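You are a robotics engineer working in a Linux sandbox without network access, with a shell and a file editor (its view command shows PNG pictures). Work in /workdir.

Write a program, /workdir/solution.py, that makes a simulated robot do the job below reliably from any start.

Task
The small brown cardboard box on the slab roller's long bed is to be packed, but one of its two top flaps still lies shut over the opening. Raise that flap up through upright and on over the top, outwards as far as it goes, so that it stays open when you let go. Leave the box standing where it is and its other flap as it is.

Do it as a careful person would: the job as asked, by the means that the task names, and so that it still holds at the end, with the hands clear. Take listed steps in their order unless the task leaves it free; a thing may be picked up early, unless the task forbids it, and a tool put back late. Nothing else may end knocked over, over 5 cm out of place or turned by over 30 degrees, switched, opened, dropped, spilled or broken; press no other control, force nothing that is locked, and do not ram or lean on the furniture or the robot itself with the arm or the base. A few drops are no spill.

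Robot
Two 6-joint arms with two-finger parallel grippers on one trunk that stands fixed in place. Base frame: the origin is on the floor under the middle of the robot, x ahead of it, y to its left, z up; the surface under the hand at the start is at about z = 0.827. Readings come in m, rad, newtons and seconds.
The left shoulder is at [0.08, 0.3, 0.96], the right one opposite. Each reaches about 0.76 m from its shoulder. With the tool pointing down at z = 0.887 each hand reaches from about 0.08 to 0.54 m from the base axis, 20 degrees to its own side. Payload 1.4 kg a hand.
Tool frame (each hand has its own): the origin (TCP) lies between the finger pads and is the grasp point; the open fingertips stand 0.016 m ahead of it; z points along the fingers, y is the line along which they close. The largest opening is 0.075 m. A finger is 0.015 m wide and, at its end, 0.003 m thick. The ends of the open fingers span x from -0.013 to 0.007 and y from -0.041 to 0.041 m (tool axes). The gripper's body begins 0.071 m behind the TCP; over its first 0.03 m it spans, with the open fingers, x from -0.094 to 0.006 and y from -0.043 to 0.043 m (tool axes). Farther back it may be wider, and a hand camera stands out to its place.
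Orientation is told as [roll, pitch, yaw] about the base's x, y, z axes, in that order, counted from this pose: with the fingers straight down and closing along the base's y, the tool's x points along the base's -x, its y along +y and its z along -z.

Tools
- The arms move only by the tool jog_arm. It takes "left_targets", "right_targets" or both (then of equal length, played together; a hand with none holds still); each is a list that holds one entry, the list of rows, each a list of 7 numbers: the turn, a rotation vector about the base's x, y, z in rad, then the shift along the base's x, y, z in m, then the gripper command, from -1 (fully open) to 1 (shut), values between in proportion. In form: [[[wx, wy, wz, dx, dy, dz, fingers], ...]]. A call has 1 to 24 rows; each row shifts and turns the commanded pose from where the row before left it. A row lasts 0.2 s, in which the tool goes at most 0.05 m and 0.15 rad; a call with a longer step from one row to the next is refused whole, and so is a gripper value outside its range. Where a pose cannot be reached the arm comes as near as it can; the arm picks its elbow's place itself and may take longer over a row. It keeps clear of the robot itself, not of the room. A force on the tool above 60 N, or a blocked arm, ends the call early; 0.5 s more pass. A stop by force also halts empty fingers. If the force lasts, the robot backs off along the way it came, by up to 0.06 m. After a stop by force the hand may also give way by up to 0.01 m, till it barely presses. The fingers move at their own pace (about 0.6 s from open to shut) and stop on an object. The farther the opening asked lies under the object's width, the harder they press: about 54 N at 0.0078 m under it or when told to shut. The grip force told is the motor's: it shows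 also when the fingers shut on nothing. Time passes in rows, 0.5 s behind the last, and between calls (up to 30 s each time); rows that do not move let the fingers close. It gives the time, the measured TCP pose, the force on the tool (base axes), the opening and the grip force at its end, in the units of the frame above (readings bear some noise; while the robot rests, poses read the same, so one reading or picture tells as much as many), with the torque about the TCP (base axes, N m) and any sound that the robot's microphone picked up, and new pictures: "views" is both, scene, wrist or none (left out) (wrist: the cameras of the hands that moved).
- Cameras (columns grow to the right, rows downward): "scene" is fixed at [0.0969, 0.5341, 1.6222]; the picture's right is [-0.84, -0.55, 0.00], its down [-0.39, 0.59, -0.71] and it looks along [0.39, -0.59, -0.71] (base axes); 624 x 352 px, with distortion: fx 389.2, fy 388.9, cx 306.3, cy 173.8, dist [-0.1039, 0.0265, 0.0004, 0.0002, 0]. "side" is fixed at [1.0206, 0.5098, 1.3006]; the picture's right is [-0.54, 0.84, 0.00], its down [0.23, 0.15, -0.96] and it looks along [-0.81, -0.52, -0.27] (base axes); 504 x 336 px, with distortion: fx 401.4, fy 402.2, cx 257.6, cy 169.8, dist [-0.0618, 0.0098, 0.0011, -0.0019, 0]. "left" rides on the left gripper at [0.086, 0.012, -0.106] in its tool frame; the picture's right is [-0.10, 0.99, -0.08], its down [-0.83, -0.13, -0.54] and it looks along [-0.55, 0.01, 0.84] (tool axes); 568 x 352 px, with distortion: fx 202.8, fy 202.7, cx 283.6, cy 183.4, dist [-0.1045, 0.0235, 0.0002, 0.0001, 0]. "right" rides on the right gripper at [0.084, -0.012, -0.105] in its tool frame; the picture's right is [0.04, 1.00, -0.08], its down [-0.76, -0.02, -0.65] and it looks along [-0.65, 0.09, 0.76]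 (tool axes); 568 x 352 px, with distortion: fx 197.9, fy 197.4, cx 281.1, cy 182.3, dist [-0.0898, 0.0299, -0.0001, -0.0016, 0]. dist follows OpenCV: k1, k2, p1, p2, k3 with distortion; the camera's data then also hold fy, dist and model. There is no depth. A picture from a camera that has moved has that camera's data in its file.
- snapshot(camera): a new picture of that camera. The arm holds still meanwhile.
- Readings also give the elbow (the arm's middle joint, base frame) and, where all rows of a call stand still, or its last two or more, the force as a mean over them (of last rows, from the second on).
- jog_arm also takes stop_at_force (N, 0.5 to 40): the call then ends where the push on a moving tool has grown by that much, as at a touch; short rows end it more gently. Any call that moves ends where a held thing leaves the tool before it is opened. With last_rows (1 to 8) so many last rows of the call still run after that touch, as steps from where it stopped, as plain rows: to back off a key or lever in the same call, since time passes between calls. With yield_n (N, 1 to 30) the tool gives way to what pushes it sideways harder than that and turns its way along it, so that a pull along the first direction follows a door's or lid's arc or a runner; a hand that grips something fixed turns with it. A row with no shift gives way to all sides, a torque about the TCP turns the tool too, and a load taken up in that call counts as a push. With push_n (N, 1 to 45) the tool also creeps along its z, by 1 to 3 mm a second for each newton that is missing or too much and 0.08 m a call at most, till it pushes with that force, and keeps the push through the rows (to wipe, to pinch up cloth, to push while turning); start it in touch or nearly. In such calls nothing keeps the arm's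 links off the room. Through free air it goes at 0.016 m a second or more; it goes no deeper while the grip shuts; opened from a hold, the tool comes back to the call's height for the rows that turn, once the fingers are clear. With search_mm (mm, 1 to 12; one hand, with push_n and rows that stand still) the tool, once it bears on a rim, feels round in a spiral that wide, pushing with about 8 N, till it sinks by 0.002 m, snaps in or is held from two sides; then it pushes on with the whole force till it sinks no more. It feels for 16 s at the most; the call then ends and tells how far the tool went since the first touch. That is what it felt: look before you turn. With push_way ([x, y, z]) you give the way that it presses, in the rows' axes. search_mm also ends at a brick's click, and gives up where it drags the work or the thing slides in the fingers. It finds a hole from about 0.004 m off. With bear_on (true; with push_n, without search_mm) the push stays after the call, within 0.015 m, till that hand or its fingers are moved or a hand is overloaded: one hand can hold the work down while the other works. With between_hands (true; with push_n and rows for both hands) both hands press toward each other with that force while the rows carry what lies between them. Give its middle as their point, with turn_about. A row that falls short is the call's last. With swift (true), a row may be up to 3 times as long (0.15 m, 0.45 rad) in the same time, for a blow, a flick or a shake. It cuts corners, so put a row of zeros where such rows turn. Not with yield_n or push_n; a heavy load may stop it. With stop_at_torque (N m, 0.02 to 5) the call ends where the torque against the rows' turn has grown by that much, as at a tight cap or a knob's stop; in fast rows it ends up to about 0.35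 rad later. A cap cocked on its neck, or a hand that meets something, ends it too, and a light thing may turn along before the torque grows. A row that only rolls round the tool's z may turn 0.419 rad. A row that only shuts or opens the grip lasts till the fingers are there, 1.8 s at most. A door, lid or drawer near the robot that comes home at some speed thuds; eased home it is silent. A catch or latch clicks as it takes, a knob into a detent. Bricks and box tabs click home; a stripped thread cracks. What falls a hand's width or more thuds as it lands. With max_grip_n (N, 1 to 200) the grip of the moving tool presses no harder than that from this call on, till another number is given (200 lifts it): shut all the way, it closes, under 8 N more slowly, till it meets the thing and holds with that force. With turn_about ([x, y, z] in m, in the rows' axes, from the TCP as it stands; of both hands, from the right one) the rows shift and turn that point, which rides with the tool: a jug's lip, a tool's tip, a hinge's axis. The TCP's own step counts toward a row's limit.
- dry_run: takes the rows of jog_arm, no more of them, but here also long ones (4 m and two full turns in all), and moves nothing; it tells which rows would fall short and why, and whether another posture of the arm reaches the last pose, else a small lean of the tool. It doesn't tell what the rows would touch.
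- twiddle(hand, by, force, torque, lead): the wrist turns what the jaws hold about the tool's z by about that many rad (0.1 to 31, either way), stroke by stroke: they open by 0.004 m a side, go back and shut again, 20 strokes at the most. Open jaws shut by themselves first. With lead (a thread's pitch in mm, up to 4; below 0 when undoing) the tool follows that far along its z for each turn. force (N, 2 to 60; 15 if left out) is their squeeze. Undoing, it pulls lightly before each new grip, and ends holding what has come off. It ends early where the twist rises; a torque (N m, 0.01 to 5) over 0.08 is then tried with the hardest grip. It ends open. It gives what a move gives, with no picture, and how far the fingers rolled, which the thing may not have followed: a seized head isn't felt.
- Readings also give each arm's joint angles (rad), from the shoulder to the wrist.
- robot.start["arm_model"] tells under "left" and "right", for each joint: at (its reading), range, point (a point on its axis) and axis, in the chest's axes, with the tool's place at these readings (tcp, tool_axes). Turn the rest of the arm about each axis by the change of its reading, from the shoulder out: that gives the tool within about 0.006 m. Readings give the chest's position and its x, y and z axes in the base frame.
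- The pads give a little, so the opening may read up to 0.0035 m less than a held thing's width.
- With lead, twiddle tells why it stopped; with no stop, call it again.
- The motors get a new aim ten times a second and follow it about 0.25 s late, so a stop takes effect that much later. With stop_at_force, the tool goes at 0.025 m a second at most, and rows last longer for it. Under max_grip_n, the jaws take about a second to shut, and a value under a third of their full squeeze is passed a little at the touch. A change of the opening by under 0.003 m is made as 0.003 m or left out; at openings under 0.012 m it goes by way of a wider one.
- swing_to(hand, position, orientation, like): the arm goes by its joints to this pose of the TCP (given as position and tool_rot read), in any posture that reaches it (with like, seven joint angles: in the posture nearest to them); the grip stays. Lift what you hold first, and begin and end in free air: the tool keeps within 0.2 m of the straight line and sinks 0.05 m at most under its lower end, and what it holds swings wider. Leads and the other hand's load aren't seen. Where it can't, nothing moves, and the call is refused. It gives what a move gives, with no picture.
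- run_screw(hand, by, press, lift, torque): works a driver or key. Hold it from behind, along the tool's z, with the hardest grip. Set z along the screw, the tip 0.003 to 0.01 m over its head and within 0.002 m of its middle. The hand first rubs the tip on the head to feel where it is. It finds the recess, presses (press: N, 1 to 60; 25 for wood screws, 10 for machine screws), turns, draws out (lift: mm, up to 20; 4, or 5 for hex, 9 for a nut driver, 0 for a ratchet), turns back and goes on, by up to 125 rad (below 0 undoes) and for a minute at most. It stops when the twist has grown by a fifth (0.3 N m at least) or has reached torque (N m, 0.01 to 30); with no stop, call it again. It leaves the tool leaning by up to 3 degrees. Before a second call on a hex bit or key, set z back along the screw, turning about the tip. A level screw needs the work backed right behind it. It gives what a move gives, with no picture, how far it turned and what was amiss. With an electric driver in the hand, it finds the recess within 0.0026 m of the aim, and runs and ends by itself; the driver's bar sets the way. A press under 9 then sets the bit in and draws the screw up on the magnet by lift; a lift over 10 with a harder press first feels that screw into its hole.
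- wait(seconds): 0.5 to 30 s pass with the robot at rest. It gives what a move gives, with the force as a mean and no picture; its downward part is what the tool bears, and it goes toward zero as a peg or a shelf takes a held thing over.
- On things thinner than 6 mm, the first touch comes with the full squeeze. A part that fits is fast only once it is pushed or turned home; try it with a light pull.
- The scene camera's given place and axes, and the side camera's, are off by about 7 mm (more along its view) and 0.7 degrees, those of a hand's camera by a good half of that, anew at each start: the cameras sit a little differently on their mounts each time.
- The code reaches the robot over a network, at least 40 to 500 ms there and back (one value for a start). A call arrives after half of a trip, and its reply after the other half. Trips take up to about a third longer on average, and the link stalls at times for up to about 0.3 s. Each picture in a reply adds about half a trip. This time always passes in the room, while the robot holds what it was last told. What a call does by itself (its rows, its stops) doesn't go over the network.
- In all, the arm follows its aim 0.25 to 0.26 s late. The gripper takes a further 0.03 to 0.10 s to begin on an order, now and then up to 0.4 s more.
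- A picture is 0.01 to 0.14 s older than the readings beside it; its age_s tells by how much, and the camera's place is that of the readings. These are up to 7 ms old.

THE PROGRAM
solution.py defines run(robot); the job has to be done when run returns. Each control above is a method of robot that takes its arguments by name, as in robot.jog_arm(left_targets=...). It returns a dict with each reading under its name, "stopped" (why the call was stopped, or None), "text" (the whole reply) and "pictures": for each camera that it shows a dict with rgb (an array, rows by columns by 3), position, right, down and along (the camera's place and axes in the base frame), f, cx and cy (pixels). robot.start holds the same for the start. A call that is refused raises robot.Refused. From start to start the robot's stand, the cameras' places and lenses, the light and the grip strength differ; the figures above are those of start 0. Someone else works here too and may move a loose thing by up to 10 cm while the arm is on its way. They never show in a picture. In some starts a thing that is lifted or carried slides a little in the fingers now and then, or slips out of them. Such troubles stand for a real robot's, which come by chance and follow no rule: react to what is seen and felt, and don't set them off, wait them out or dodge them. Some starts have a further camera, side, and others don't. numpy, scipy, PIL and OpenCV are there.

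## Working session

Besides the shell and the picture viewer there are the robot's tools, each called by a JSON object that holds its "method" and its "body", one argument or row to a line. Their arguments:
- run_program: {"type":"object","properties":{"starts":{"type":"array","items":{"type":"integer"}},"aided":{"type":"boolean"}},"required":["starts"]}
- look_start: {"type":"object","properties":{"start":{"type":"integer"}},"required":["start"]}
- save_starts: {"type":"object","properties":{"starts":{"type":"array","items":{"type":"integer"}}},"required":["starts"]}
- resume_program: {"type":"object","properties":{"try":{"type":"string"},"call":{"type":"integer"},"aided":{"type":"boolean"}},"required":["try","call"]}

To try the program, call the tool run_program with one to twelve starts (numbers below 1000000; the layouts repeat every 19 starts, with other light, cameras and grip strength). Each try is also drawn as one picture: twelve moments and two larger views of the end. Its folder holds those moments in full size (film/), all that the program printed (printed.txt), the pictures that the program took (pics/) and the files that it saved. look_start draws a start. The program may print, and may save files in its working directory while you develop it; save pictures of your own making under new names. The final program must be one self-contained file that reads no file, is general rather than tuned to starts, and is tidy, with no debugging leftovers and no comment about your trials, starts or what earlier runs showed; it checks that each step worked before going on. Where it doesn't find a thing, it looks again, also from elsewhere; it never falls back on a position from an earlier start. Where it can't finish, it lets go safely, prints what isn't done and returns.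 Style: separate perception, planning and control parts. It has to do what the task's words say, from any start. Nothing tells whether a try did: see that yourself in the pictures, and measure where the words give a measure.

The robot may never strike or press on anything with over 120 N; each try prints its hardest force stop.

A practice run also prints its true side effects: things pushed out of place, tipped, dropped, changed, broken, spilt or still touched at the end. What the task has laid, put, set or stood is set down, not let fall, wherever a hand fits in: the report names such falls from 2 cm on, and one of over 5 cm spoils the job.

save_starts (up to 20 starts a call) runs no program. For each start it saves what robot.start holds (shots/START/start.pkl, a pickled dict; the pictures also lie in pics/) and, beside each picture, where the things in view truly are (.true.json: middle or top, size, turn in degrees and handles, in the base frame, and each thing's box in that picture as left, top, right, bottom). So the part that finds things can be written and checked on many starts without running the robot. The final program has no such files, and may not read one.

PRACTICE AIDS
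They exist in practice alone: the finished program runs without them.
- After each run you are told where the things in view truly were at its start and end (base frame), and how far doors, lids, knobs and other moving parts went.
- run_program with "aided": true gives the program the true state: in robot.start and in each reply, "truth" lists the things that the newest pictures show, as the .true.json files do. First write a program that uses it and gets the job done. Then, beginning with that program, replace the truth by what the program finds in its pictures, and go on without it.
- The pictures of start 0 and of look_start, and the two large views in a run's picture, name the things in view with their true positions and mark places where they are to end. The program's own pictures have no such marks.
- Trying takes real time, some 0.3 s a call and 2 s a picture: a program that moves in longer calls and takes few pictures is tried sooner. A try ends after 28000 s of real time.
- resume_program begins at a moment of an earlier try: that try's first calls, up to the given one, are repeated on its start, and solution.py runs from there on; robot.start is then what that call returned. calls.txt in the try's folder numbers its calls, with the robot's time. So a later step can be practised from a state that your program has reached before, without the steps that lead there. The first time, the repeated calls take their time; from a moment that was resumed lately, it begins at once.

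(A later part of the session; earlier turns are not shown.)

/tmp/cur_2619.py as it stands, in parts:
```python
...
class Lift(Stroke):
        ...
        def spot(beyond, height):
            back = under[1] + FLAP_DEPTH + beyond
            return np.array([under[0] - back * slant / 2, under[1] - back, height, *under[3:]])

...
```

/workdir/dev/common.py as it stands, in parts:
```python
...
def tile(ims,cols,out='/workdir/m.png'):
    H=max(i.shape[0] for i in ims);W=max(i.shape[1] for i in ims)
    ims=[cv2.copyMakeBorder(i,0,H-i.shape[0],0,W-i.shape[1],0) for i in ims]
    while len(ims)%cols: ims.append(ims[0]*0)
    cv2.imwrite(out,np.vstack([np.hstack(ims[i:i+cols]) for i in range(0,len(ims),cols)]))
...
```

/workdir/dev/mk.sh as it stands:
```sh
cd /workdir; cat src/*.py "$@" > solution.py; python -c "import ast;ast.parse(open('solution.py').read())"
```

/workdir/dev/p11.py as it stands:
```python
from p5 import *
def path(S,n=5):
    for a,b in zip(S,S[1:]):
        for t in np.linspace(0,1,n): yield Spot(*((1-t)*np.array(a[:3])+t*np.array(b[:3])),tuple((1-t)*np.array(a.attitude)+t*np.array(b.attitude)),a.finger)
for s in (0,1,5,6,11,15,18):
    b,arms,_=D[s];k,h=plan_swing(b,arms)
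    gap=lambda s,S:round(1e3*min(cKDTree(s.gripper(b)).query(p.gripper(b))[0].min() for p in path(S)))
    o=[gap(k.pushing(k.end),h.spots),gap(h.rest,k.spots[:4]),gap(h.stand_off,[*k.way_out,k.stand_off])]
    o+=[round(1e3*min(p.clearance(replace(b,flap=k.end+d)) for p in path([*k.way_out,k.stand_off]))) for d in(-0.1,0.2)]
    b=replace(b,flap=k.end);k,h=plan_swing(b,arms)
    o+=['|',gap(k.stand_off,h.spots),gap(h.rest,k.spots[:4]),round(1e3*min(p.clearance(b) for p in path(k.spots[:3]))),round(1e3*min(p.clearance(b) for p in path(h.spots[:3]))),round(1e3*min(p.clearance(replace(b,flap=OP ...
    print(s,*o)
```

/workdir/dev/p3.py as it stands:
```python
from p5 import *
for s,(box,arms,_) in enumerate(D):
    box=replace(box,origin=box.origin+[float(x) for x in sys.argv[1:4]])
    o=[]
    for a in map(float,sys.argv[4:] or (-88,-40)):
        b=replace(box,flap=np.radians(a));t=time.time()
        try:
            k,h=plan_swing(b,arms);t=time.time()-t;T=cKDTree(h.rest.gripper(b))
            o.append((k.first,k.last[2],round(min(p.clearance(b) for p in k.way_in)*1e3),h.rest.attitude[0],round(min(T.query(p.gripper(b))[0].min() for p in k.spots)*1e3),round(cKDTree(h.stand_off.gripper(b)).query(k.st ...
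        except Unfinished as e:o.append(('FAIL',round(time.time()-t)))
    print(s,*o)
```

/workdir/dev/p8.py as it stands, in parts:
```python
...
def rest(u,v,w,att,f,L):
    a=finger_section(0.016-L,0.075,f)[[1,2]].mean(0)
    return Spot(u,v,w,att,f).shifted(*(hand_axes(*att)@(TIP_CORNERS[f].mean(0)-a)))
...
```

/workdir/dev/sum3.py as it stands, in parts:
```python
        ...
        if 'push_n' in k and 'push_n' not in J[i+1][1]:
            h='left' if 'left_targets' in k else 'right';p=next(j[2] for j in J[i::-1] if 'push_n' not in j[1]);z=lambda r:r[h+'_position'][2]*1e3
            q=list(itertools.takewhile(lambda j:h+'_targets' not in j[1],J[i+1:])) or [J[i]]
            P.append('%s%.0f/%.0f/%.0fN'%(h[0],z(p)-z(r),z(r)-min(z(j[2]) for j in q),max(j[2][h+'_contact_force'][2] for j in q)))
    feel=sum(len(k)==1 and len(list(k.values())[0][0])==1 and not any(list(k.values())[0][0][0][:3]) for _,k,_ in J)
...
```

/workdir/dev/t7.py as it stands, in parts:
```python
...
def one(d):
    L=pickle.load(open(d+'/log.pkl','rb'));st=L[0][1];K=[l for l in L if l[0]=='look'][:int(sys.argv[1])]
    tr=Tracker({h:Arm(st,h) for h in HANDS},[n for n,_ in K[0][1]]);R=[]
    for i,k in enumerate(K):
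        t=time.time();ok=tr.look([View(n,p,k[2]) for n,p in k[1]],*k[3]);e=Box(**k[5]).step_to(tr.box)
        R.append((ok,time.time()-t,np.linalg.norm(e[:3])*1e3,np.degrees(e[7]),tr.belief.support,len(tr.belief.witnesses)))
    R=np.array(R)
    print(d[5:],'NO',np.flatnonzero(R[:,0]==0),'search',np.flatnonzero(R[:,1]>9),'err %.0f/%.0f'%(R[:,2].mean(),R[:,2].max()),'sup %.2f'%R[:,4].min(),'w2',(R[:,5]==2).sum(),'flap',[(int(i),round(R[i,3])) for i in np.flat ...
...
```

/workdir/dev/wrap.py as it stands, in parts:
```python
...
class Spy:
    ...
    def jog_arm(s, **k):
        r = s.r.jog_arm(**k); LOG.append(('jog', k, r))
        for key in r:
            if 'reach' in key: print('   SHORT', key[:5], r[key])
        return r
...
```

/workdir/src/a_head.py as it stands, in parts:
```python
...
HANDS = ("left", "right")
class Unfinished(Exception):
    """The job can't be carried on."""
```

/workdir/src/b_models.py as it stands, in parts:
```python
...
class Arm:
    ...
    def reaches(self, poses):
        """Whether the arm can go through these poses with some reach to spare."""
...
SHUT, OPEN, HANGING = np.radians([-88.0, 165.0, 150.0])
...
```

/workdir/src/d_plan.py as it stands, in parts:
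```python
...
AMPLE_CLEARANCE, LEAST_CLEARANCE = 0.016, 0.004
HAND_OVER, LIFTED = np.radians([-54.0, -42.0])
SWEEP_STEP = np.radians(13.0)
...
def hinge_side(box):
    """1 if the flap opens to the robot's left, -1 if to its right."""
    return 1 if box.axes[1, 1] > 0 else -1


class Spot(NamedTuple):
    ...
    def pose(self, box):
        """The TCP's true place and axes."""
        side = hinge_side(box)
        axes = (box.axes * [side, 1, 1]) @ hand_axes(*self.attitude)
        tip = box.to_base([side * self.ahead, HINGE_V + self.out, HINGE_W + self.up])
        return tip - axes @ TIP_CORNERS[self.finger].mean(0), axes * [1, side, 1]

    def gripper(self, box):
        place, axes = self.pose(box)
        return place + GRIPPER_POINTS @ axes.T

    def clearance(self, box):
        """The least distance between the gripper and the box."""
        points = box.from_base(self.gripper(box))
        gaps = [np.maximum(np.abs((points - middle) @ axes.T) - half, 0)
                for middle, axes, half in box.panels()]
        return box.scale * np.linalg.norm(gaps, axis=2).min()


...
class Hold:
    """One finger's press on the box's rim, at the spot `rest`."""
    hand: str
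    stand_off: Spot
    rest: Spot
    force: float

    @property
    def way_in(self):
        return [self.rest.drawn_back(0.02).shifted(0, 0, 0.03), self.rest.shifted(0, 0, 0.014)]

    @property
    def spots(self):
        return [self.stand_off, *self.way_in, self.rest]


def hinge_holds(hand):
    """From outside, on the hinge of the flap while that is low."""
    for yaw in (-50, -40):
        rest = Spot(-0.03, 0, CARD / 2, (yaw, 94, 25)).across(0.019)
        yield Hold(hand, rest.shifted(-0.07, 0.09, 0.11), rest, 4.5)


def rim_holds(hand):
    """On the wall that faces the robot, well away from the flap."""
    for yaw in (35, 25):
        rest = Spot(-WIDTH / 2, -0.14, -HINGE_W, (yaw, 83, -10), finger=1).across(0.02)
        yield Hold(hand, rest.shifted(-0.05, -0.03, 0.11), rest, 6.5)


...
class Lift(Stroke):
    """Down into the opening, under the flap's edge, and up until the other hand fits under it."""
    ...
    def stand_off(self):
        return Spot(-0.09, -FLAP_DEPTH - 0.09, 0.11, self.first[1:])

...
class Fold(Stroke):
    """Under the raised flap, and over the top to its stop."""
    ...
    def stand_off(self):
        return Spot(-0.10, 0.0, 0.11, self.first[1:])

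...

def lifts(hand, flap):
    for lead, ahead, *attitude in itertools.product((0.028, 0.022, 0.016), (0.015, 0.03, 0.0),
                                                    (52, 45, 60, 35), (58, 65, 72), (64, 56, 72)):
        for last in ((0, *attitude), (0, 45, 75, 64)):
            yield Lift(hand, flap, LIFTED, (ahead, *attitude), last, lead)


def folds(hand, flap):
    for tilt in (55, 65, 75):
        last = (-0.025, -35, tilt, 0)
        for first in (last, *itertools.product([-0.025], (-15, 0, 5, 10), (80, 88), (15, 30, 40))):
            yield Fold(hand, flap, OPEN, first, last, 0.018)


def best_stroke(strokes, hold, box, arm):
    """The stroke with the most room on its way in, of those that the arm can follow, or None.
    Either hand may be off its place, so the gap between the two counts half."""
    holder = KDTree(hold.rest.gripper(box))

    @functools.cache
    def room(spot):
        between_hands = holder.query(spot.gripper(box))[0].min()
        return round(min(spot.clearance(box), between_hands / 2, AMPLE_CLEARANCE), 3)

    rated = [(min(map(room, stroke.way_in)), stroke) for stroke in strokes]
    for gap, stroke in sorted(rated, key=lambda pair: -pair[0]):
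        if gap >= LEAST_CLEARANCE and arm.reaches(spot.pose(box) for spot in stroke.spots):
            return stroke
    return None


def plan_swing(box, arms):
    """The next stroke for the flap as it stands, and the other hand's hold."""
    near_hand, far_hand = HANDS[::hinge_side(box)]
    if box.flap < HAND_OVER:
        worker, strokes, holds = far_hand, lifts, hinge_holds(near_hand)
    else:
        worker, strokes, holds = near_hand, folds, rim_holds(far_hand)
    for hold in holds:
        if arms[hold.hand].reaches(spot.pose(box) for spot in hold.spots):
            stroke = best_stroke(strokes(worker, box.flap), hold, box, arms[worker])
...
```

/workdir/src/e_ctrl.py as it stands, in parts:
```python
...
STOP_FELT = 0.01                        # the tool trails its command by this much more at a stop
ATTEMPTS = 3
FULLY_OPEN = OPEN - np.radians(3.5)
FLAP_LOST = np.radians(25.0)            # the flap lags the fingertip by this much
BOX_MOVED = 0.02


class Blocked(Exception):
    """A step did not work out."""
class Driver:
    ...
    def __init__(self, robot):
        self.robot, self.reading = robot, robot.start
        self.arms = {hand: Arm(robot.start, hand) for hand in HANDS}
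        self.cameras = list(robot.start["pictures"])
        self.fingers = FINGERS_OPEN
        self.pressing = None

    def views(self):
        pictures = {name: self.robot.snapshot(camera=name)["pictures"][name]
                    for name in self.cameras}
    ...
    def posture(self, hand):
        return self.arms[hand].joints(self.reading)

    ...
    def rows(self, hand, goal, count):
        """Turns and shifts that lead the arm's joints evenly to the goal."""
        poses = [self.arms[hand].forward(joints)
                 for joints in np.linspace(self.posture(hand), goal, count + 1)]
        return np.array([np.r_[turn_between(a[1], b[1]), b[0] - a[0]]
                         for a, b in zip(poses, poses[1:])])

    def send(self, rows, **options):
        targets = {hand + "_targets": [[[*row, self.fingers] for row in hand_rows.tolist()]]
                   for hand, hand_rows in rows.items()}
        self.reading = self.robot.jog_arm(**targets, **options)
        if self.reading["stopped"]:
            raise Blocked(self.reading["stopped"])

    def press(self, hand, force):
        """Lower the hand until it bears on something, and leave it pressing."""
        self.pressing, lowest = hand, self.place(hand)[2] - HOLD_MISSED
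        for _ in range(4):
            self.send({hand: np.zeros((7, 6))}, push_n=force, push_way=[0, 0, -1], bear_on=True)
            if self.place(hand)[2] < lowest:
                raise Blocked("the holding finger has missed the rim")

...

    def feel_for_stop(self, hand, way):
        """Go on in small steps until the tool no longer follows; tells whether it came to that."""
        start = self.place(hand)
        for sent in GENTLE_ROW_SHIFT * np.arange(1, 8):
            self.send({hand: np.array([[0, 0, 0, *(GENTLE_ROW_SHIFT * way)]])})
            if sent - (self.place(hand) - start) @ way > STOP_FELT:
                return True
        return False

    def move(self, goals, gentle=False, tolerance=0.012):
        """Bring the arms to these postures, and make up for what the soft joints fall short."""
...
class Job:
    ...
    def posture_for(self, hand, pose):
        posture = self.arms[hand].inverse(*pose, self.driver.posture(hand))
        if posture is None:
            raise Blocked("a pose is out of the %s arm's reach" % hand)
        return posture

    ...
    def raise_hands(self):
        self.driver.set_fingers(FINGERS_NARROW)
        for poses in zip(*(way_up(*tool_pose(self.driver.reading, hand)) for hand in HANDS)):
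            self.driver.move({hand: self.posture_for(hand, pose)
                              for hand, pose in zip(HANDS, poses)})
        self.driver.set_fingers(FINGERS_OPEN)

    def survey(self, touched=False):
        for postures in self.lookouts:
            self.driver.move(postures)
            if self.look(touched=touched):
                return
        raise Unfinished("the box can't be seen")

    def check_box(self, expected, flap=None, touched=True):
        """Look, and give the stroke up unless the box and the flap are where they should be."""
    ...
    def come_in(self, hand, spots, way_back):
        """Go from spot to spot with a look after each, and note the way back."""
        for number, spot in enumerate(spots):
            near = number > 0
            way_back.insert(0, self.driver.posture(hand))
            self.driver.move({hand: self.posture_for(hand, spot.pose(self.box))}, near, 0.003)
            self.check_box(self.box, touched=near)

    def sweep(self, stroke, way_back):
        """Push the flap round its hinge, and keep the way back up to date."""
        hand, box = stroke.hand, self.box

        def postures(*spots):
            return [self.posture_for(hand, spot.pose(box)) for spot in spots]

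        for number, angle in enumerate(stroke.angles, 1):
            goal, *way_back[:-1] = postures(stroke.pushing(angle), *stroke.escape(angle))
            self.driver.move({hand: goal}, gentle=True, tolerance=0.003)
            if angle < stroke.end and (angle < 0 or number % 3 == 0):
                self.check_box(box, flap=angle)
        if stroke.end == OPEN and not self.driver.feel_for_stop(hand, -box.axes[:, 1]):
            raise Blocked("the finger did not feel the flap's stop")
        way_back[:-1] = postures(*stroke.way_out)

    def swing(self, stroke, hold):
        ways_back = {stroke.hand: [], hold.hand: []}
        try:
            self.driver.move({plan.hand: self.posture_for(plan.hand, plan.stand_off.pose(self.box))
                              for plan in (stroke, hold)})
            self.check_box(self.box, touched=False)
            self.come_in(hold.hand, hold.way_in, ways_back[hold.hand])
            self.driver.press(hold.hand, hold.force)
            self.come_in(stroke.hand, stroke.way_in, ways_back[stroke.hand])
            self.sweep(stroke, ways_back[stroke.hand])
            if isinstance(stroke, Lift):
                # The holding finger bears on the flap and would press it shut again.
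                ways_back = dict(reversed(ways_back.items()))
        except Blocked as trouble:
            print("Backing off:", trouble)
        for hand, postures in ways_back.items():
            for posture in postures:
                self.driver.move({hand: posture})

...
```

{"method": "run_program", "body": {
  "starts": [2002,2000,6,2006],
  "aided": true
}}

```text
start 2002: the program ran to its end; ended at 306 s after 184 calls; force stops 0; side effects: none; picture: runs/015_start2002/film.png
truly, at the start (base frame, m): cardboard box right flap middle [0.575, 0.026, 1.033], turned to -88.0 degrees (shut -88.0, open 165.0); cardboard box left flap middle [0.57, -0.14, 0.995], turned to 150.5 degrees (shut -88.0, open 165.0); small cardboard box middle [0.569, -0.03, 0.935], turned 89.0 degrees; slab roller mat middle [0.791, 0.212, 0.834], its own corners [[1.119, -0.293, 0.836], [1.082, 0.734, 0.839], [0.472, 0.718, 0.836], [0.508, -0.309, 0.836]], 100% lying open; hardboard shim middle [0.81, -0.363, 0.831], turned 92.0 degrees; slab roller crank middle [0.8, -0.431, 0.891], turned to -0.0 degrees (shut 0.0, open 1260.0); slab roller carriage middle [0.794, -0.452, 0.798], slid to -0.0 (shut 0.0, open 1.1)
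truly, at the end (base frame, m): cardboard box right flap middle [0.541, 0.097, 1.0], turned to 165.0 degrees (shut -88.0, open 165.0); cardboard box left flap middle [0.62, -0.097, 0.994], turned to 150.7 degrees (shut -88.0, open 165.0); small cardboard box middle [0.576, 0.006, 0.935], turned 112.0 degrees
truly, parts that move: cardboard box right flap turns from -88 (shut) to 165 (open) degrees: -88 at the start, -88 to 165 on the way, 165 at the end; cardboard box left flap turns from -88 (shut) to 165 (open) degrees: 150.5 at the start, 150.5 to 150.7 on the way, 150.7 at the end; slab roller crank turns from 0 (shut) to 1260 (open) degrees: -0 at the start, -0 to -0 on the way, -0 at the end; slab roller carriage slides from 0 (shut) to 1100 (open) mm: -0 at the start, -0 to -0 on the way, -0 at the end
The flap is folded out to its stop and stays there.

start 2000: the program ran to its end; ended at 252 s after 180 calls; force stops 0; side effects: none; picture: runs/015_start2000/film.png
truly, at the start (base frame, m): cardboard box right flap middle [0.567, 0.05, 1.026], turned to -88.0 degrees (shut -88.0, open 165.0); cardboard box left flap middle [0.573, -0.115, 0.988], turned to 150.5 degrees (shut -88.0, open 165.0); small cardboard box middle [0.565, -0.006, 0.929], turned 93.0 degrees; slab roller mat middle [0.771, 0.249, 0.829], its own corners [[1.13, -0.233, 0.83], [1.027, 0.789, 0.834], [0.419, 0.733, 0.83], [0.521, -0.289, 0.831]], 100% lying open; slab roller crank middle [0.821, -0.392, 0.886], turned to -0.0 degrees (shut 0.0, open 1260.0); hardboard shim middle [0.826, -0.324, 0.826], turned 96.0 degrees; slab roller carriage middle [0.816, -0.413, 0.792], slid to -0.0 (shut 0.0, open 1.1)
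truly, at the end (base frame, m): cardboard box right flap middle [0.58, 0.09, 0.992], turned to 165.0 degrees (shut -88.0, open 165.0); cardboard box left flap middle [0.587, -0.118, 0.988], turned to 151.0 degrees (shut -88.0, open 165.0); small cardboard box middle [0.581, -0.008, 0.929], turned 92.0 degrees
truly, parts that move: cardboard box right flap turns from -88 (shut) to 165 (open) degrees: -88 at the start, -88 to 165 on the way, 165 at the end; cardboard box left flap turns from -88 (shut) to 165 (open) degrees: 150.5 at the start, 150.5 to 151 on the way, 151 at the end; slab roller crank turns from 0 (shut) to 1260 (open) degrees: -0 at the start, -0 to -0 on the way, -0 at the end; slab roller carriage slides from 0 (shut) to 1100 (open) mm: -0 at the start, -0 to -0 on the way, -0 at the end
The flap is folded out to its stop and stays there.

start 6: the program ran to its end; ended at 205 s after 172 calls; force stops 0; side effects: none; picture: runs/015_start6/film.png
truly, at the start (base frame, m): cardboard box right flap middle [0.525, 0.035, 1.018], turned to -88.0 degrees (shut -88.0, open 165.0); cardboard box left flap middle [0.528, -0.128, 0.981], turned to 150.4 degrees (shut -88.0, open 165.0); small cardboard box middle [0.522, -0.02, 0.923], turned 92.0 degrees; slab roller mat middle [0.734, 0.229, 0.824], its own corners [[1.081, -0.262, 0.826], [1.005, 0.762, 0.829], [0.395, 0.723, 0.826], [0.471, -0.302, 0.826]], 100% lying open; hardboard shim middle [0.775, -0.345, 0.821], turned 94.0 degrees; slab roller crank middle [0.768, -0.412, 0.881], turned to -0.0 degrees (shut 0.0, open 1260.0); slab roller carriage middle [0.762, -0.433, 0.788], slid to -0.0 (shut 0.0, open 1.1)
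truly, at the end (base frame, m): cardboard box right flap middle [0.528, 0.082, 0.985], turned to 165.0 degrees (shut -88.0, open 165.0); cardboard box left flap middle [0.555, -0.12, 0.98], turned to 150.8 degrees (shut -88.0, open 165.0); small cardboard box middle [0.538, -0.014, 0.922], turned 98.0 degrees
truly, parts that move: cardboard box right flap turns from -88 (shut) to 165 (open) degrees: -88 at the start, -88 to 165 on the way, 165 at the end; cardboard box left flap turns from -88 (shut) to 165 (open) degrees: 150.4 at the start, 150.4 to 150.8 on the way, 150.8 at the end; slab roller crank turns from 0 (shut) to 1260 (open) degrees: -0 at the start, -0 to -0 on the way, -0 at the end; slab roller carriage slides from 0 (shut) to 1100 (open) mm: -0 at the start, -0 to -0 on the way, -0 at the end
The flap is folded out to its stop and stays there.

start 2006: the program ran to its end; ended at 255 s after 173 calls; force stops 0; side effects: none; picture: runs/015_start2006/film.png
truly, at the start (base frame, m): cardboard box right flap middle [0.507, -0.088, 1.046], turned to -88.0 degrees (shut -88.0, open 165.0); cardboard box left flap middle [0.48, -0.271, 1.003], turned to 151.0 degrees (shut -88.0, open 165.0); small cardboard box middle [0.494, -0.149, 0.937], turned 82.0 degrees; hardboard shim middle [0.687, -0.513, 0.823], turned 85.0 degrees; slab roller crank middle [0.669, -0.578, 0.883], turned to -0.0 degrees (shut 0.0, open 1260.0); slab roller carriage middle [0.66, -0.598, 0.79], slid to -0.0 (shut 0.0, open 1.1); slab roller mat middle [0.743, 0.06, 0.826], its own corners [[1.003, -0.483, 0.827], [1.099, 0.54, 0.831], [0.492, 0.603, 0.827], [0.395, -0.42, 0.828]], 100% lying open
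truly, at the end (base frame, m): cardboard box right flap middle [0.522, -0.044, 1.008], turned to 165.0 degrees (shut -88.0, open 165.0); cardboard box left flap middle [0.485, -0.273, 1.003], turned to 151.8 degrees (shut -88.0, open 165.0); small cardboard box middle [0.502, -0.152, 0.937], turned 81.0 degrees
truly, parts that move: cardboard box right flap turns from -88 (shut) to 165 (open) degrees: -88 at the start, -88 to 165 on the way, 165 at the end; cardboard box left flap turns from -88 (shut) to 165 (open) degrees: 151 at the start, 151 to 151.8 on the way, 151.8 at the end; slab roller crank turns from 0 (shut) to 1260 (open) degrees: -0 at the start, -0 to -0 on the way, -0 at the end; slab roller carriage slides from 0 (shut) to 1100 (open) mm: -0 at the start, -0 to -0 on the way, -0 at the end
The flap is folded out to its stop and stays there.
```

```bash
cd /workdir && export OMP_NUM_THREADS=1 OPENBLAS_NUM_THREADS=1 && python dev/sum3.py runs/015*; for d in runs/015*; do sed -n 12,15p $d/notes.txt; done
```

```text
2000 n 24 NO 0 cpu 1 sup 0.51 err 9mm 2d end -2.3 mv 15mm 2d end 15 lag -3 4 l5/0/8N r14/1/9N feel 4 sw -37.6 165.0 oth 0.5
2002 n 24 NO 0 cpu 2 sup 0.46 err 9mm 10d end -2.6 mv 40mm 24d end 36 lag -5 3 l6/0/8N r11/1/10N feel 4 sw -40.5 165.0 oth 0.2
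2006 n 24 NO 0 cpu 1 sup 0.46 err 12mm 5d end -1.4 mv 10mm 2d end 9 lag -2 5 l11/-0/8N r19/-0/10N feel 4 sw -39.8 165.0 oth 0.8
6 n 23 NO 0 cpu 1 sup 0.47 err 14mm 3d end -2.0 mv 17mm 7d end 17 lag -3 6 l5/1/8N r8/2/10N feel 3 sw -41.8 165.0 oth 0.4
     sweep true -37.6 mv[ 4 -7 -1] [ 0  0 -2]
     before ease_off true -37.6 mv[ 4 -7 -1] [ 0  0 -2]
     ease_off true -34.6 mv[ 0 -2  2] [-1 -1  0]
t122 ok sup0.56 crl est -35 true -34 err[ 1  3 -1] mv[ 2 -6  0] [ 0 -1  0]
     sweep true -40.5 mv[ 2 -6  0] [ 0  0 -2]
     before ease_off true -40.5 mv[ 2 -6  0] [ 0  0 -2]
     ease_off true -31.7 mv[8 1 2] [ 0 -3 11]
t142 ok sup0.52 crl est -33 true -32 err[ 8 -2 -2] mv[ 0 33  0] [ 1  0 23] cpu18
     sweep true -39.8 mv[ 3 -5 -1] [ 0  0 -2]
     before ease_off true -39.8 mv[ 3 -5 -1] [ 0  0 -2]
     ease_off true -33.2 mv[-1 -2  1] [ 0 -1 -2]
t124 ok sup0.54 crl est -32 true -31 err[ 7  0 -2] mv[ 3 -4  0] [ 0  0 -2]
     sweep true -41.8 mv[ 5 -6  1] [ 0  1 -1]
     before ease_off true -41.8 mv[ 5 -5  1] [ 0  1 -1]
     ease_off true -23.1 mv[-2 -2  1] [-1 -1  0]
t107 ok sup0.53 rl est -26 true -23 err[ 9  1 -1] mv[7 2 0] [0 0 6]
```

```bash
cd /workdir && export OMP_NUM_THREADS=1 OPENBLAS_NUM_THREADS=1 && cat > dev/e4.py <<'E'
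from common import *
np.set_printoptions(precision=0)
for a in sys.argv[1:]:
    d,n,m=a.split(':');L=pickle.load(open('runs/'+d+'/log.pkl','rb'))
    i=[i for i,l in enumerate(L) if l[0]=='look'][int(n)];p=L[i][2]
    for l in L[i+1:i+int(m)]:
        if l[0]=='look':print('look');continue
        k,r=l[1:];o=[]
        for h in HANDS:
            o.append('%s %-18s moved %-18s F %-16s'%(h[0],(1e3*np.sum(k[h+'_targets'][0],0)[3:6]).round().astype(int) if h+'_targets' in k else '',(1e3*np.subtract(r[h+'_position'],p[h+'_position'])).round().astype(int),np.round(r[h+'_contact_force']).astype(int)))
        p=r;print(*o)
    print()
E
python dev/e4.py 015_start2002:9:15 015_start6:8:13
```

```text
l                    moved [0 0 1]            F [-3  3  7]       r [-9  8  8]         moved [-3  3  5]         F [13  0  1]      
l                    moved [0 1 1]            F [-3  2  6]       r [-6  4  3]         moved [-3  2  4]         F [15  1  0]      
l                    moved [0 1 0]            F [-2  3  7]       r [-2  2 -1]         moved [0 1 0]            F [ 7 -1 -3]      
l [ 0  0 20]         moved [-1  2  0]         F [-2  2  1]       r                    moved [-2  2  0]         F [ 8 -1 -1]      
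l [ 0  0 20]         moved [-1  1  0]         F [-2  3  2]       r                    moved [-1  1  0]         F [ 8 -1  0]      
l [ 0  0 20]         moved [0 1 1]            F [-2  2 -1]       r                    moved [-1  1  1]         F [ 8 -2 -1]      
l [ 0  0 20]         moved [-1  1  6]         F [-2  2 -3]       r                    moved [-7  7  5]         F [ 7 -1 -1]      
l [-12  14   9]      moved [-10   8  14]      F [ 5 -1  0]       r                    moved [-11  12   2]      F [ 5  1 -1]      
l [-53  77  86]      moved [-52  77  86]      F [ 2 -1  0]       r                    moved [-1  1  0]         F [ 5  2 -1]      
l                    moved [0 0 0]            F [ 2  0 -1]       r [ 20 -35 -22]      moved [ 11 -29   4]      F [4 2 3]         
l                    moved [0 0 0]            F [ 2 -1 -1]       r [  9  -7 -25]      moved [ 6 -8 -8]         F [-2  1  3]      
l                    moved [0 0 0]            F [2 0 0]          r [  3   2 -18]      moved [  3   0 -23]      F [-6 -3 -2]      
l                    moved [0 0 0]            F [ 2 -1 -1]       r [-10 -33  24]      moved [ -5 -30  12]      F [5 2 1]         
l                    moved [0 0 0]            F [2 0 0]          r [-5 -2 12]         moved [-5 -3 12]         F [5 3 2]         

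l                    moved [0 0 1]            F [-2  1  7]       r [-10   7  11]      moved [-6  2  6]         F [12  4  2]      
l                    moved [0 0 0]            F [-2  1  6]       r [-4  5  4]         moved [0 1 0]            F [8 1 0]         
l                    moved [0 0 0]            F [-3  3  7]       r [-4  3  2]         moved [0 1 2]            F [ 5 -1 -1]      
look
l                    moved [0 2 2]            F [-3  3  6]       r [-12   9   7]      moved [-9  5  5]         F [ 8 -1  0]      
l                    moved [1 1 1]            F [-3  3  6]       r [-3  3  2]         moved [-1  2  2]         F [ 8 -1 -1]      
l [ 0  0 20]         moved [-1  2  1]         F [-3  2  2]       r                    moved [-2  3  0]         F [ 3 -3 -1]      
l [ 0  0 20]         moved [0 1 1]            F [-2  2  0]       r                    moved [-2  2  2]         F [6 0 0]         
l [ 0  0 20]         moved [0 1 2]            F [-2  2 -3]       r                    moved [-2  3  3]         F [6 0 0]         
l [ 0  0 20]         moved [0 0 9]            F [-3  0 -3]       r                    moved [-5  5  2]         F [ 5  1 -2]      
l [-15  10   4]      moved [-15   4  15]      F [ 4 -2  0]       r                    moved [-2  2  0]         F [6 1 0]         
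l [-43  70  67]      moved [-43  73  62]      F [ 1 -2 -2]       r                    moved [0 0 0]            F [ 6  1 -1]      
```

```bash
cd /workdir && export OMP_NUM_THREADS=1 OPENBLAS_NUM_THREADS=1 && python - <<'E'
s=open('src/d_plan.py').read()
s=s.replace('''        for last in ((0, *attitude), (0, 45, 75, 64)):
            yield Lift(hand, flap, LIFTED, (ahead, *attitude), last, lead)''','''        for last_tilt in (tilt, tilt + 10):
            yield Lift(hand, flap, LIFTED, (ahead, yaw, tilt, roll), (ahead, yaw, last_tilt, roll),
                       lead)''').replace('''    for lead, ahead, *attitude in itertools.product((0.028, 0.022, 0.016), (0.015, 0.03, 0.0),
                                                    (52, 45, 60, 35), (58, 65, 72), (64, 56, 72)):''','''    for lead, ahead, yaw, tilt, roll in itertools.product(
            (0.028, 0.022, 0.016), (0.015, 0.03, 0.0), (52, 45, 60, 35), (58, 65, 72), (64, 72)):''')
open('src/d_plan.py','w').write(s)
s=open('src/e_ctrl.py').read()
s=s.replace('''        self.pressing = None

''','''        self.pressing = None
        self.sent = {hand: np.zeros(6) for hand in HANDS}

''')
s=s.replace('''        if self.reading["stopped"]:''','''        for hand, hand_rows in rows.items():
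            self.sent[hand] = self.sent[hand] + hand_rows.sum(0)
        if self.reading["stopped"]:''')
s=s.replace('''    def feel_for_stop(''','''    def unwind(self, hand, posture, sent):
        """Take back what the commands have gained on the soft arm since it had that posture."""
        excess = self.sent[hand] - sent + self.rows(hand, posture, 1)[0]
        self.send({hand: np.tile(-excess / 8, (8, 1))})

    def feel_for_stop(''')
s=s.replace('''            self.sweep(stroke, ways_back[stroke.hand])
''','''            unloaded = self.driver.posture(stroke.hand), self.driver.sent[stroke.hand]
            self.sweep(stroke, ways_back[stroke.hand])
            self.driver.unwind(stroke.hand, *unloaded)
''')
open('src/e_ctrl.py','w').write(s)
E
python dev/p3.py 0 0 0 -88; python dev/p11.py; sh dev/mk.sh dev/wrap.py
```

```text
0 ((0.03, 45, 65, 64), 65, 14, -50, 30, 188, 1)
1 ((0.015, 52, 58, 72), 68, 14, -50, 30, 205, 1)
2 ((0.03, 45, 65, 64), 65, 13, -50, 30, 180, 1)
3 ((0.03, 60, 58, 72), 58, 14, -50, 37, 181, 1)
4 ((0.015, 52, 58, 72), 58, 14, -50, 30, 202, 1)
5 ((0.03, 45, 65, 64), 75, 13, -50, 30, 180, 1)
6 ((0.03, 60, 58, 72), 68, 14, -50, 37, 176, 1)
7 ((0.03, 45, 65, 64), 75, 13, -50, 30, 181, 1)
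8 ((0.015, 52, 58, 72), 58, 14, -50, 30, 206, 1)
9 ((0.03, 60, 58, 72), 68, 14, -50, 38, 182, 1)
10 ((0.015, 52, 58, 72), 58, 14, -50, 30, 204, 1)
11 ((0.015, 52, 58, 72), 58, 14, -50, 30, 205, 1)
12 ((0.03, 45, 65, 64), 65, 14, -50, 30, 186, 1)
13 ((0.015, 52, 58, 72), 68, 14, -50, 30, 207, 1)
14 ((0.03, 45, 65, 64), 65, 14, -50, 30, 188, 1)
15 ((0.03, 45, 65, 64), 75, 13, -50, 31, 191, 1)
16 ((0.015, 52, 58, 72), 68, 14, -50, 30, 205, 1)
17 ((0.03, 60, 58, 72), 68, 14, -50, 38, 184, 1)
18 ((0.03, 45, 65, 64), 75, 14, -50, 30, 187, 1)
0 35 30 123 13 27 | 90 27 15 14 18
1 37 30 141 14 30 | 101 31 16 15 19
5 42 30 122 13 26 | 106 25 12 13 17
6 43 37 125 12 26 | 87 24 11 12 17
11 37 30 132 14 30 | 101 31 16 15 19
15 44 31 130 13 27 | 92 27 15 14 18
18 44 30 128 13 27 | 90 26 15 14 18
```

{"method": "run_program", "body": {
  "starts": [2002,2011,6,2005],
  "aided": true
}}

```text
start 2002: the program ran to its end; ended at 299 s after 192 calls; force stops 0; side effects: none; picture: runs/016_start2002/film.png
truly, at the start (base frame, m): cardboard box right flap middle [0.575, 0.026, 1.033], turned to -88.0 degrees (shut -88.0, open 165.0); cardboard box left flap middle [0.57, -0.14, 0.995], turned to 150.5 degrees (shut -88.0, open 165.0); small cardboard box middle [0.569, -0.03, 0.935], turned 89.0 degrees; slab roller mat middle [0.791, 0.212, 0.834], its own corners [[1.119, -0.293, 0.836], [1.082, 0.734, 0.839], [0.472, 0.718, 0.836], [0.508, -0.309, 0.836]], 100% lying open; hardboard shim middle [0.81, -0.363, 0.831], turned 92.0 degrees; slab roller crank middle [0.8, -0.431, 0.891], turned to -0.0 degrees (shut 0.0, open 1260.0); slab roller carriage middle [0.794, -0.452, 0.798], slid to -0.0 (shut 0.0, open 1.1)
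truly, at the end (base frame, m): cardboard box right flap middle [0.584, 0.066, 0.999], turned to 165.0 degrees (shut -88.0, open 165.0); cardboard box left flap middle [0.581, -0.143, 0.995], turned to 150.7 degrees (shut -88.0, open 165.0); small cardboard box middle [0.58, -0.032, 0.935], turned 89.0 degrees
truly, parts that move: cardboard box right flap turns from -88 (shut) to 165 (open) degrees: -88 at the start, -88 to 165 on the way, 165 at the end; cardboard box left flap turns from -88 (shut) to 165 (open) degrees: 150.5 at the start, 150.5 to 150.7 on the way, 150.7 at the end; slab roller crank turns from 0 (shut) to 1260 (open) degrees: -0 at the start, -0 to -0 on the way, -0 at the end; slab roller carriage slides from 0 (shut) to 1100 (open) mm: -0 at the start, -0 to -0 on the way, -0 at the end
The flap is folded out to its stop and stays there.

start 2011: the program ran to its end; ended at 235 s after 169 calls; force stops 0; side effects: none; picture: runs/016_start2011/film.png
truly, at the start (base frame, m): cardboard box right flap middle [0.565, -0.029, 1.043], turned to -88.0 degrees (shut -88.0, open 165.0); cardboard box left flap middle [0.544, -0.212, 1.0], turned to 151.0 degrees (shut -88.0, open 165.0); small cardboard box middle [0.554, -0.09, 0.934], turned 84.0 degrees; hardboard shim middle [0.759, -0.448, 0.819], turned 87.0 degrees; slab roller crank middle [0.743, -0.514, 0.88], turned to -0.0 degrees (shut 0.0, open 1260.0); slab roller carriage middle [0.734, -0.534, 0.786], slid to -0.0 (shut 0.0, open 1.1); slab roller mat middle [0.797, 0.126, 0.823], its own corners [[1.073, -0.408, 0.824], [1.137, 0.617, 0.828], [0.528, 0.661, 0.824], [0.463, -0.364, 0.825]], 100% lying open
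truly, at the end (base frame, m): cardboard box right flap middle [0.566, 0.016, 1.005], turned to 165.0 degrees (shut -88.0, open 165.0); cardboard box left flap middle [0.554, -0.216, 1.0], turned to 151.7 degrees (shut -88.0, open 165.0); small cardboard box middle [0.557, -0.093, 0.934], turned 87.0 degrees
truly, parts that move: cardboard box right flap turns from -88 (shut) to 165 (open) degrees: -88 at the start, -88 to 165 on the way, 165 at the end; cardboard box left flap turns from -88 (shut) to 165 (open) degrees: 151 at the start, 151 to 151.7 on the way, 151.7 at the end; slab roller crank turns from 0 (shut) to 1260 (open) degrees: -0 at the start, -0 to -0 on the way, -0 at the end; slab roller carriage slides from 0 (shut) to 1100 (open) mm: -0 at the start, -0 to -0 on the way, -0 at the end
The flap is folded out to its stop and stays there.

start 6: the program ran to its end; ended at 212 s after 184 calls; force stops 0; side effects: none; picture: runs/016_start6/film.png
truly, at the start (base frame, m): cardboard box right flap middle [0.525, 0.035, 1.018], turned to -88.0 degrees (shut -88.0, open 165.0); cardboard box left flap middle [0.528, -0.128, 0.981], turned to 150.4 degrees (shut -88.0, open 165.0); small cardboard box middle [0.522, -0.02, 0.923], turned 92.0 degrees; slab roller mat middle [0.734, 0.229, 0.824], its own corners [[1.081, -0.262, 0.826], [1.005, 0.762, 0.829], [0.395, 0.723, 0.826], [0.471, -0.302, 0.826]], 100% lying open; hardboard shim middle [0.775, -0.345, 0.821], turned 94.0 degrees; slab roller crank middle [0.768, -0.412, 0.881], turned to -0.0 degrees (shut 0.0, open 1260.0); slab roller carriage middle [0.762, -0.433, 0.788], slid to -0.0 (shut 0.0, open 1.1)
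truly, at the end (base frame, m): cardboard box right flap middle [0.535, 0.075, 0.985], turned to 165.0 degrees (shut -88.0, open 165.0); cardboard box left flap middle [0.536, -0.129, 0.981], turned to 150.8 degrees (shut -88.0, open 165.0); small cardboard box middle [0.533, -0.021, 0.923], turned 90.0 degrees
truly, parts that move: cardboard box right flap turns from -88 (shut) to 165 (open) degrees: -88 at the start, -88 to 165 on the way, 165 at the end; cardboard box left flap turns from -88 (shut) to 165 (open) degrees: 150.4 at the start, 150.4 to 150.8 on the way, 150.8 at the end; slab roller crank turns from 0 (shut) to 1260 (open) degrees: -0 at the start, -0 to -0 on the way, -0 at the end; slab roller carriage slides from 0 (shut) to 1100 (open) mm: -0 at the start, -0 to -0 on the way, -0 at the end
The flap is folded out to its stop and stays there.

start 2005: the program ran to its end; ended at 217 s after 180 calls; force stops 0; side effects: none; picture: runs/016_start2005/film.png
truly, at the start (base frame, m): cardboard box right flap middle [0.51, -0.051, 1.053], turned to -88.0 degrees (shut -88.0, open 165.0); cardboard box left flap middle [0.485, -0.234, 1.011], turned to 150.8 degrees (shut -88.0, open 165.0); small cardboard box middle [0.498, -0.112, 0.945], turned 83.0 degrees; hardboard shim middle [0.697, -0.472, 0.831], turned 86.0 degrees; slab roller crank middle [0.68, -0.538, 0.891], turned to -0.0 degrees (shut 0.0, open 1260.0); slab roller carriage middle [0.671, -0.558, 0.798], slid to -0.0 (shut 0.0, open 1.1); slab roller mat middle [0.744, 0.101, 0.834], its own corners [[1.012, -0.438, 0.835], [1.092, 0.587, 0.839], [0.484, 0.64, 0.835], [0.403, -0.384, 0.836]], 100% lying open
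truly, at the end (base frame, m): cardboard box right flap middle [0.519, -0.003, 1.015], turned to 165.0 degrees (shut -88.0, open 165.0); cardboard box left flap middle [0.49, -0.232, 1.011], turned to 151.2 degrees (shut -88.0, open 165.0); small cardboard box middle [0.502, -0.111, 0.945], turned 83.0 degrees
truly, parts that move: cardboard box right flap turns from -88 (shut) to 165 (open) degrees: -88 at the start, -88 to 165 on the way, 165 at the end; cardboard box left flap turns from -88 (shut) to 165 (open) degrees: 150.8 at the start, 150.8 to 151.2 on the way, 151.2 at the end; slab roller crank turns from 0 (shut) to 1260 (open) degrees: -0 at the start, -0 to -0 on the way, -0 at the end; slab roller carriage slides from 0 (shut) to 1100 (open) mm: -0 at the start, -0 to -0 on the way, -0 at the end
The flap is folded out to its stop and stays there.
```

```bash
cd /workdir && export OMP_NUM_THREADS=1 OPENBLAS_NUM_THREADS=1 && python dev/sum3.py runs/016*; for d in runs/016*; do grep -m1 -A3 sweep $d/notes.txt; done
```

```text
2002 n 24 NO 0 cpu 1 sup 0.48 err 7mm 7d end -2.3 mv 12mm 1d end 10 lag -5 3 l7/0/7N r13/0/9N feel 4 sw -44.8 165.0 oth 0.2
2005 n 24 NO 0 cpu 1 sup 0.49 err 10mm 2d end -2.3 mv 6mm 1d end 4 lag -3 6 l11/-0/7N r15/0/10N feel 4 sw -44.0 165.0 oth 0.4
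2011 n 22 NO 0 cpu 1 sup 0.53 err 8mm 2d end -1.5 mv 7mm 4d end 4 lag -3 6 l12/40/7N r18/0/9N feel 3 sw -22.9 165.0 oth 0.7
6 n 24 NO 0 cpu 1 sup 0.47 err 14mm 2d end -2.3 mv 11mm 1d end 11 lag -2 4 l8/1/7N r13/1/9N feel 4 sw -43.1 165.0 oth 0.4
     sweep true -44.8 mv[ 7 -5  0] [-1 -1  0]
     before ease_off true -44.8 mv[ 7 -5 -1] [-1  0  0]
     ease_off true -44.9 mv[ 8 -5  0] [ 0 -1  1]
t139 ok sup0.49 crl est -48 true -45 err[ 6 -2  0] mv[ 8 -5  0] [ 0 -1  1]
     sweep true -44.0 mv[ 6 -3  1] [0 2 0]
     before ease_off true -44.4 mv[ 6 -2  1] [0 2 0]
     ease_off true -44.6 mv[0 0 0] [0 0 0]
t106 ok sup0.54 crl est -45 true -45 err[-2 -1  3] mv[0 0 0] [0 0 0]
     sweep true -22.9 mv[  1 -10   0] [0 0 1]
     before ease_off true -22.7 mv[  1 -10   0] [0 0 1]
     ease_off true -22.0 mv[  0 -11   0] [0 0 2]
t119 ok sup0.53 crl est -23 true -21 err[5 3 3] mv[-2 -4  0] [0 0 3]
     sweep true -43.1 mv[ 7 -6  1] [0 1 0]
     before ease_off true -46.2 mv[ 7 -5  1] [0 1 0]
     ease_off true -46.3 mv[ 2 -4  0] [0 0 0]
t106 ok sup0.53 rl est -46 true -46 err[10  2  0] mv[ 2 -4  0] [0 0 0]
```

```bash
cd /workdir && export OMP_NUM_THREADS=1 OPENBLAS_NUM_THREADS=1 && python - <<'E'
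s=open('src/d_plan.py').read()
s=s.replace('np.radians([-54.0, -42.0])','np.radians([-54.0, -40.0])')
s=s.replace('''    force: float

''','''    force: float
    on_flap: bool

''').replace('rest, 4.5)','rest, force=3.5, on_flap=True)').replace('rest, 6.5)','rest, force=6.0, on_flap=False)')
s=s.replace("for yaw in (-50, -40):","for yaw in (-50, -40, -32):")
a=s.index('def lifts(');
s=s[:a]+'''def lifts(hand, flap):
    for lead, ahead, yaw, tilt, roll, more_tilt in itertools.product(
            (0.028, 0.022, 0.016), (0.015, 0.03, 0.0), (52, 45, 60, 35), (58, 65, 72, 79),
            (64, 72), (0, 10)):
        first, last = (ahead, yaw, tilt, roll), (ahead, yaw, tilt + more_tilt, roll)
        yield Lift(hand, flap, LIFTED, first, last, lead)


def folds(hand, flap):
    for tilt in (55, 65, 75, 85):
        last = (-0.025, -35, tilt, 0)
        entries = itertools.product([-0.025], (-15, -7, 0, 5, 10), (80, 88), (15, 30, 40))
        for first in (last, *entries):
            yield Fold(hand, flap, OPEN, first, last, lead=0.018)


def plan_stroke(hold, box, arms):
    """The free hand's stroke with the most room on its way in that the arm can follow, or None.
    Either hand may be off its place, so the gap between the two counts half."""
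    hand = HANDS[1 - HANDS.index(hold.hand)]
    holder = KDTree(hold.rest.gripper(box))

    @functools.cache
    def room(spot):
        between_hands = holder.query(spot.gripper(box))[0].min()
        return round(min(spot.clearance(box), between_hands / 2, AMPLE_CLEARANCE), 3)

    strokes = (lifts if hold.on_flap else folds)(hand, min(box.flap, OPEN - SWEEP_STEP / 2))
    rated = [(min(map(room, stroke.way_in)), stroke) for stroke in strokes]
    for gap, stroke in sorted(rated, key=lambda pair: -pair[0]):
        if gap >= LEAST_CLEARANCE and arms[hand].reaches(spot.pose(box) for spot in stroke.spots):
            return stroke
    return None


def plan_swing(box, arms):
    """The next stroke for the flap as it stands, and the other hand's hold."""
    hinge_hand, opening_hand = HANDS[::hinge_side(box)]
    for hold in hinge_holds(hinge_hand) if box.flap < HAND_OVER else rim_holds(opening_hand):
        if arms[hold.hand].reaches(spot.pose(box) for spot in hold.spots):
            stroke = plan_stroke(hold, box, arms)
            if stroke:
                return stroke, hold
    raise Unfinished("the box is out of reach")

'''
open('src/d_plan.py','w').write(s)

s=open('src/e_ctrl.py').read()
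s=s.replace('''ATTEMPTS = 3
FULLY_OPEN = OPEN - np.radians(3.5)
''','''MOST_SWINGS = 7
FULLY_OPEN, NEARLY_OPEN = OPEN - np.radians([4.0, 10.0])
''').replace('BOX_MOVED = 0.02\n','''BOX_MOVED = 0.02
MOST_DRAG = 0.04                        # failed strokes may shift the box this far in all
''')
s=s.replace('''        self.reading = self.robot.jog_arm(**targets, **options)
''','''        try:
            self.reading = self.robot.jog_arm(**targets, **options)
        except self.robot.Refused as refusal:
            raise Blocked(refusal) from refusal
''')
a=s.index('    def swing(')
s=s[:a]+'''    def retreat(self, ways_back):
        """Take one hand after the other away, the second even if the first gets stuck."""
        troubles = []
        for hand, postures in ways_back:
            try:
                for posture in postures:
                    self.driver.move({hand: posture})
            except Blocked as trouble:
                troubles.append("the %s hand can't get clear: %s" % (hand, trouble))
        if troubles:
            raise Unfinished("; ".join(troubles))

    def swing(self, stroke, hold):
        """Hold the box, make the stroke and let go; tells whether the stroke got to its end."""
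        worker_back, holder_back = [], []
        ways_back = [(stroke.hand, worker_back), (hold.hand, holder_back)]
        try:
            self.driver.move({plan.hand: self.posture_for(plan.hand, plan.stand_off.pose(self.box))
                              for plan in (stroke, hold)})
            self.check_box(self.box, touched=False)
            self.come_in(hold.hand, hold.way_in, holder_back)
            self.driver.press(hold.hand, hold.force)
            self.check_box(self.box)
            if self.box.flap < stroke.start - SWEEP_STEP / 2:
                stroke = plan_stroke(hold, self.box, self.arms) or stroke
            self.come_in(stroke.hand, stroke.way_in, worker_back)
            self.sweep(stroke, worker_back)
        except Blocked as trouble:
            print("Backing off:", trouble)
            self.retreat(ways_back)
            return False
        # A finger that bears on the flap has to go first, or it would press the flap shut again.
        self.retreat(ways_back[::-1] if hold.on_flap else ways_back)
        return True

    def open_flap(self):
        self.raise_hands()
        self.survey()
        dragged = 0.0
        for _ in range(MOST_SWINGS):
            before = self.box
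            swung = self.swing(*plan_swing(before, self.arms))
            self.survey(touched=True)
            pushed_home_twice = swung and min(before.flap, self.box.flap) >= NEARLY_OPEN
            if self.box.flap >= FULLY_OPEN or pushed_home_twice:
                return
            if not swung:
                dragged += min(np.linalg.norm(self.box.origin - before.origin), BOX_MOVED)
            if dragged > MOST_DRAG:
                raise Unfinished("the box keeps shifting")
        raise Unfinished("the flap stays short of its stop")


def run(robot):
    try:
        Job(robot).open_flap()
        print("The flap is folded out to its stop and stays there.")
    except (Unfinished, Blocked) as trouble:
        print("The flap is not fully open:", trouble)
'''
s=s.replace('''        hand, box = stroke.hand, self.box
''','''        hand, box = stroke.hand, self.box
        unloaded = self.driver.posture(hand), self.driver.sent[hand]
''').replace('''        way_back[:-1] = postures(*stroke.way_out)
''','''        self.driver.unwind(hand, *unloaded)
        way_back[:-1] = postures(*stroke.way_out)
''')
open('src/e_ctrl.py','w').write(s)
E
cat > dev/p12.py <<'E'
from p5 import *
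for d in ((0,0,0),(0.04,0,0.01),(0.09,0,0),(0,0.1,0),(0,-0.1,0),(-0.03,0,-0.01),(0.07,0.07,0),(0.07,-0.07,0))[int(sys.argv[1])::2]:
  for a in (-88,-44)+((-60,20,120,160) if not any(d) else ()):
    o=[]
    for box,arms,_ in D:
        b=replace(box,origin=box.origin+d,flap=np.radians(a))
        try:k,h=plan_swing(b,arms);o.append(round(min(p.clearance(b) for p in k.way_in)*1e3))
        except Unfinished:o.append('X')
    print(d,a,*o)
E
python dev/p12.py 0 > /tmp/a.txt & python dev/p12.py 1 > /tmp/b.txt; wait; cat /tmp/a.txt /tmp/b.txt; sh dev/mk.sh dev/wrap.py
```

```text
(0, 0, 0) -88 14 14 13 14 14 13 14 13 14 14 14 14 14 14 14 13 14 14 14
(0, 0, 0) -44 15 16 11 11 16 11 11 11 16 11 16 16 11 16 15 15 16 11 11
(0, 0, 0) -60 25 29 24 24 27 26 24 26 27 25 27 27 25 28 25 27 27 25 27
(0, 0, 0) 20 16 17 17 17 17 17 17 17 17 17 17 17 18 17 16 16 17 17 16
(0, 0, 0) 120 18 20 17 17 19 17 17 17 20 17 20 20 18 20 18 18 20 17 18
(0, 0, 0) 160 19 21 19 18 20 18 18 18 21 19 21 21 19 21 19 19 21 19 19
(0.09, 0, 0) -88 10 9 9 13 14 6 12 6 14 13 14 14 8 11 10 X 11 13 7
(0.09, 0, 0) -44 15 16 10 11 14 11 11 11 14 11 16 14 11 14 12 15 14 11 11
(0, -0.1, 0) -88 14 14 14 14 14 13 14 13 14 13 14 14 14 14 14 13 14 13 14
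(0, -0.1, 0) -44 15 16 10 10 11 11 11 11 11 10 14 11 11 14 10 15 14 10 11
(0.07, 0.07, 0) -88 10 5 8 14 14 X 8 X 14 13 14 14 7 11 10 X 11 13 X
(0.07, 0.07, 0) -44 15 16 11 11 16 11 11 11 16 11 16 16 11 16 15 15 16 11 11
(0.04, 0, 0.01) -88 14 12 13 14 14 9 12 13 14 13 14 14 13 14 14 10 14 13 11
(0.04, 0, 0.01) -44 15 16 11 11 16 11 11 11 14 11 16 16 11 16 15 15 16 11 11
(0, 0.1, 0) -88 14 11 13 14 14 9 12 11 14 14 14 14 13 14 14 10 14 13 10
(0, 0.1, 0) -44 15 16 11 11 16 11 11 11 16 11 16 16 11 16 15 15 16 11 11
(-0.03, 0, -0.01) -88 14 14 14 14 14 14 14 14 14 14 14 14 14 14 14 13 14 14 14
(-0.03, 0, -0.01) -44 15 16 11 11 16 11 11 11 16 11 16 16 11 16 15 15 16 11 11
(0.07, -0.07, 0) -88 14 12 13 14 14 13 12 13 14 13 14 14 13 12 14 10 14 13 13
(0.07, -0.07, 0) -44 15 16 10 10 8 11 11 10 6 10 14 11 12 11 8 15 11 10 11
```

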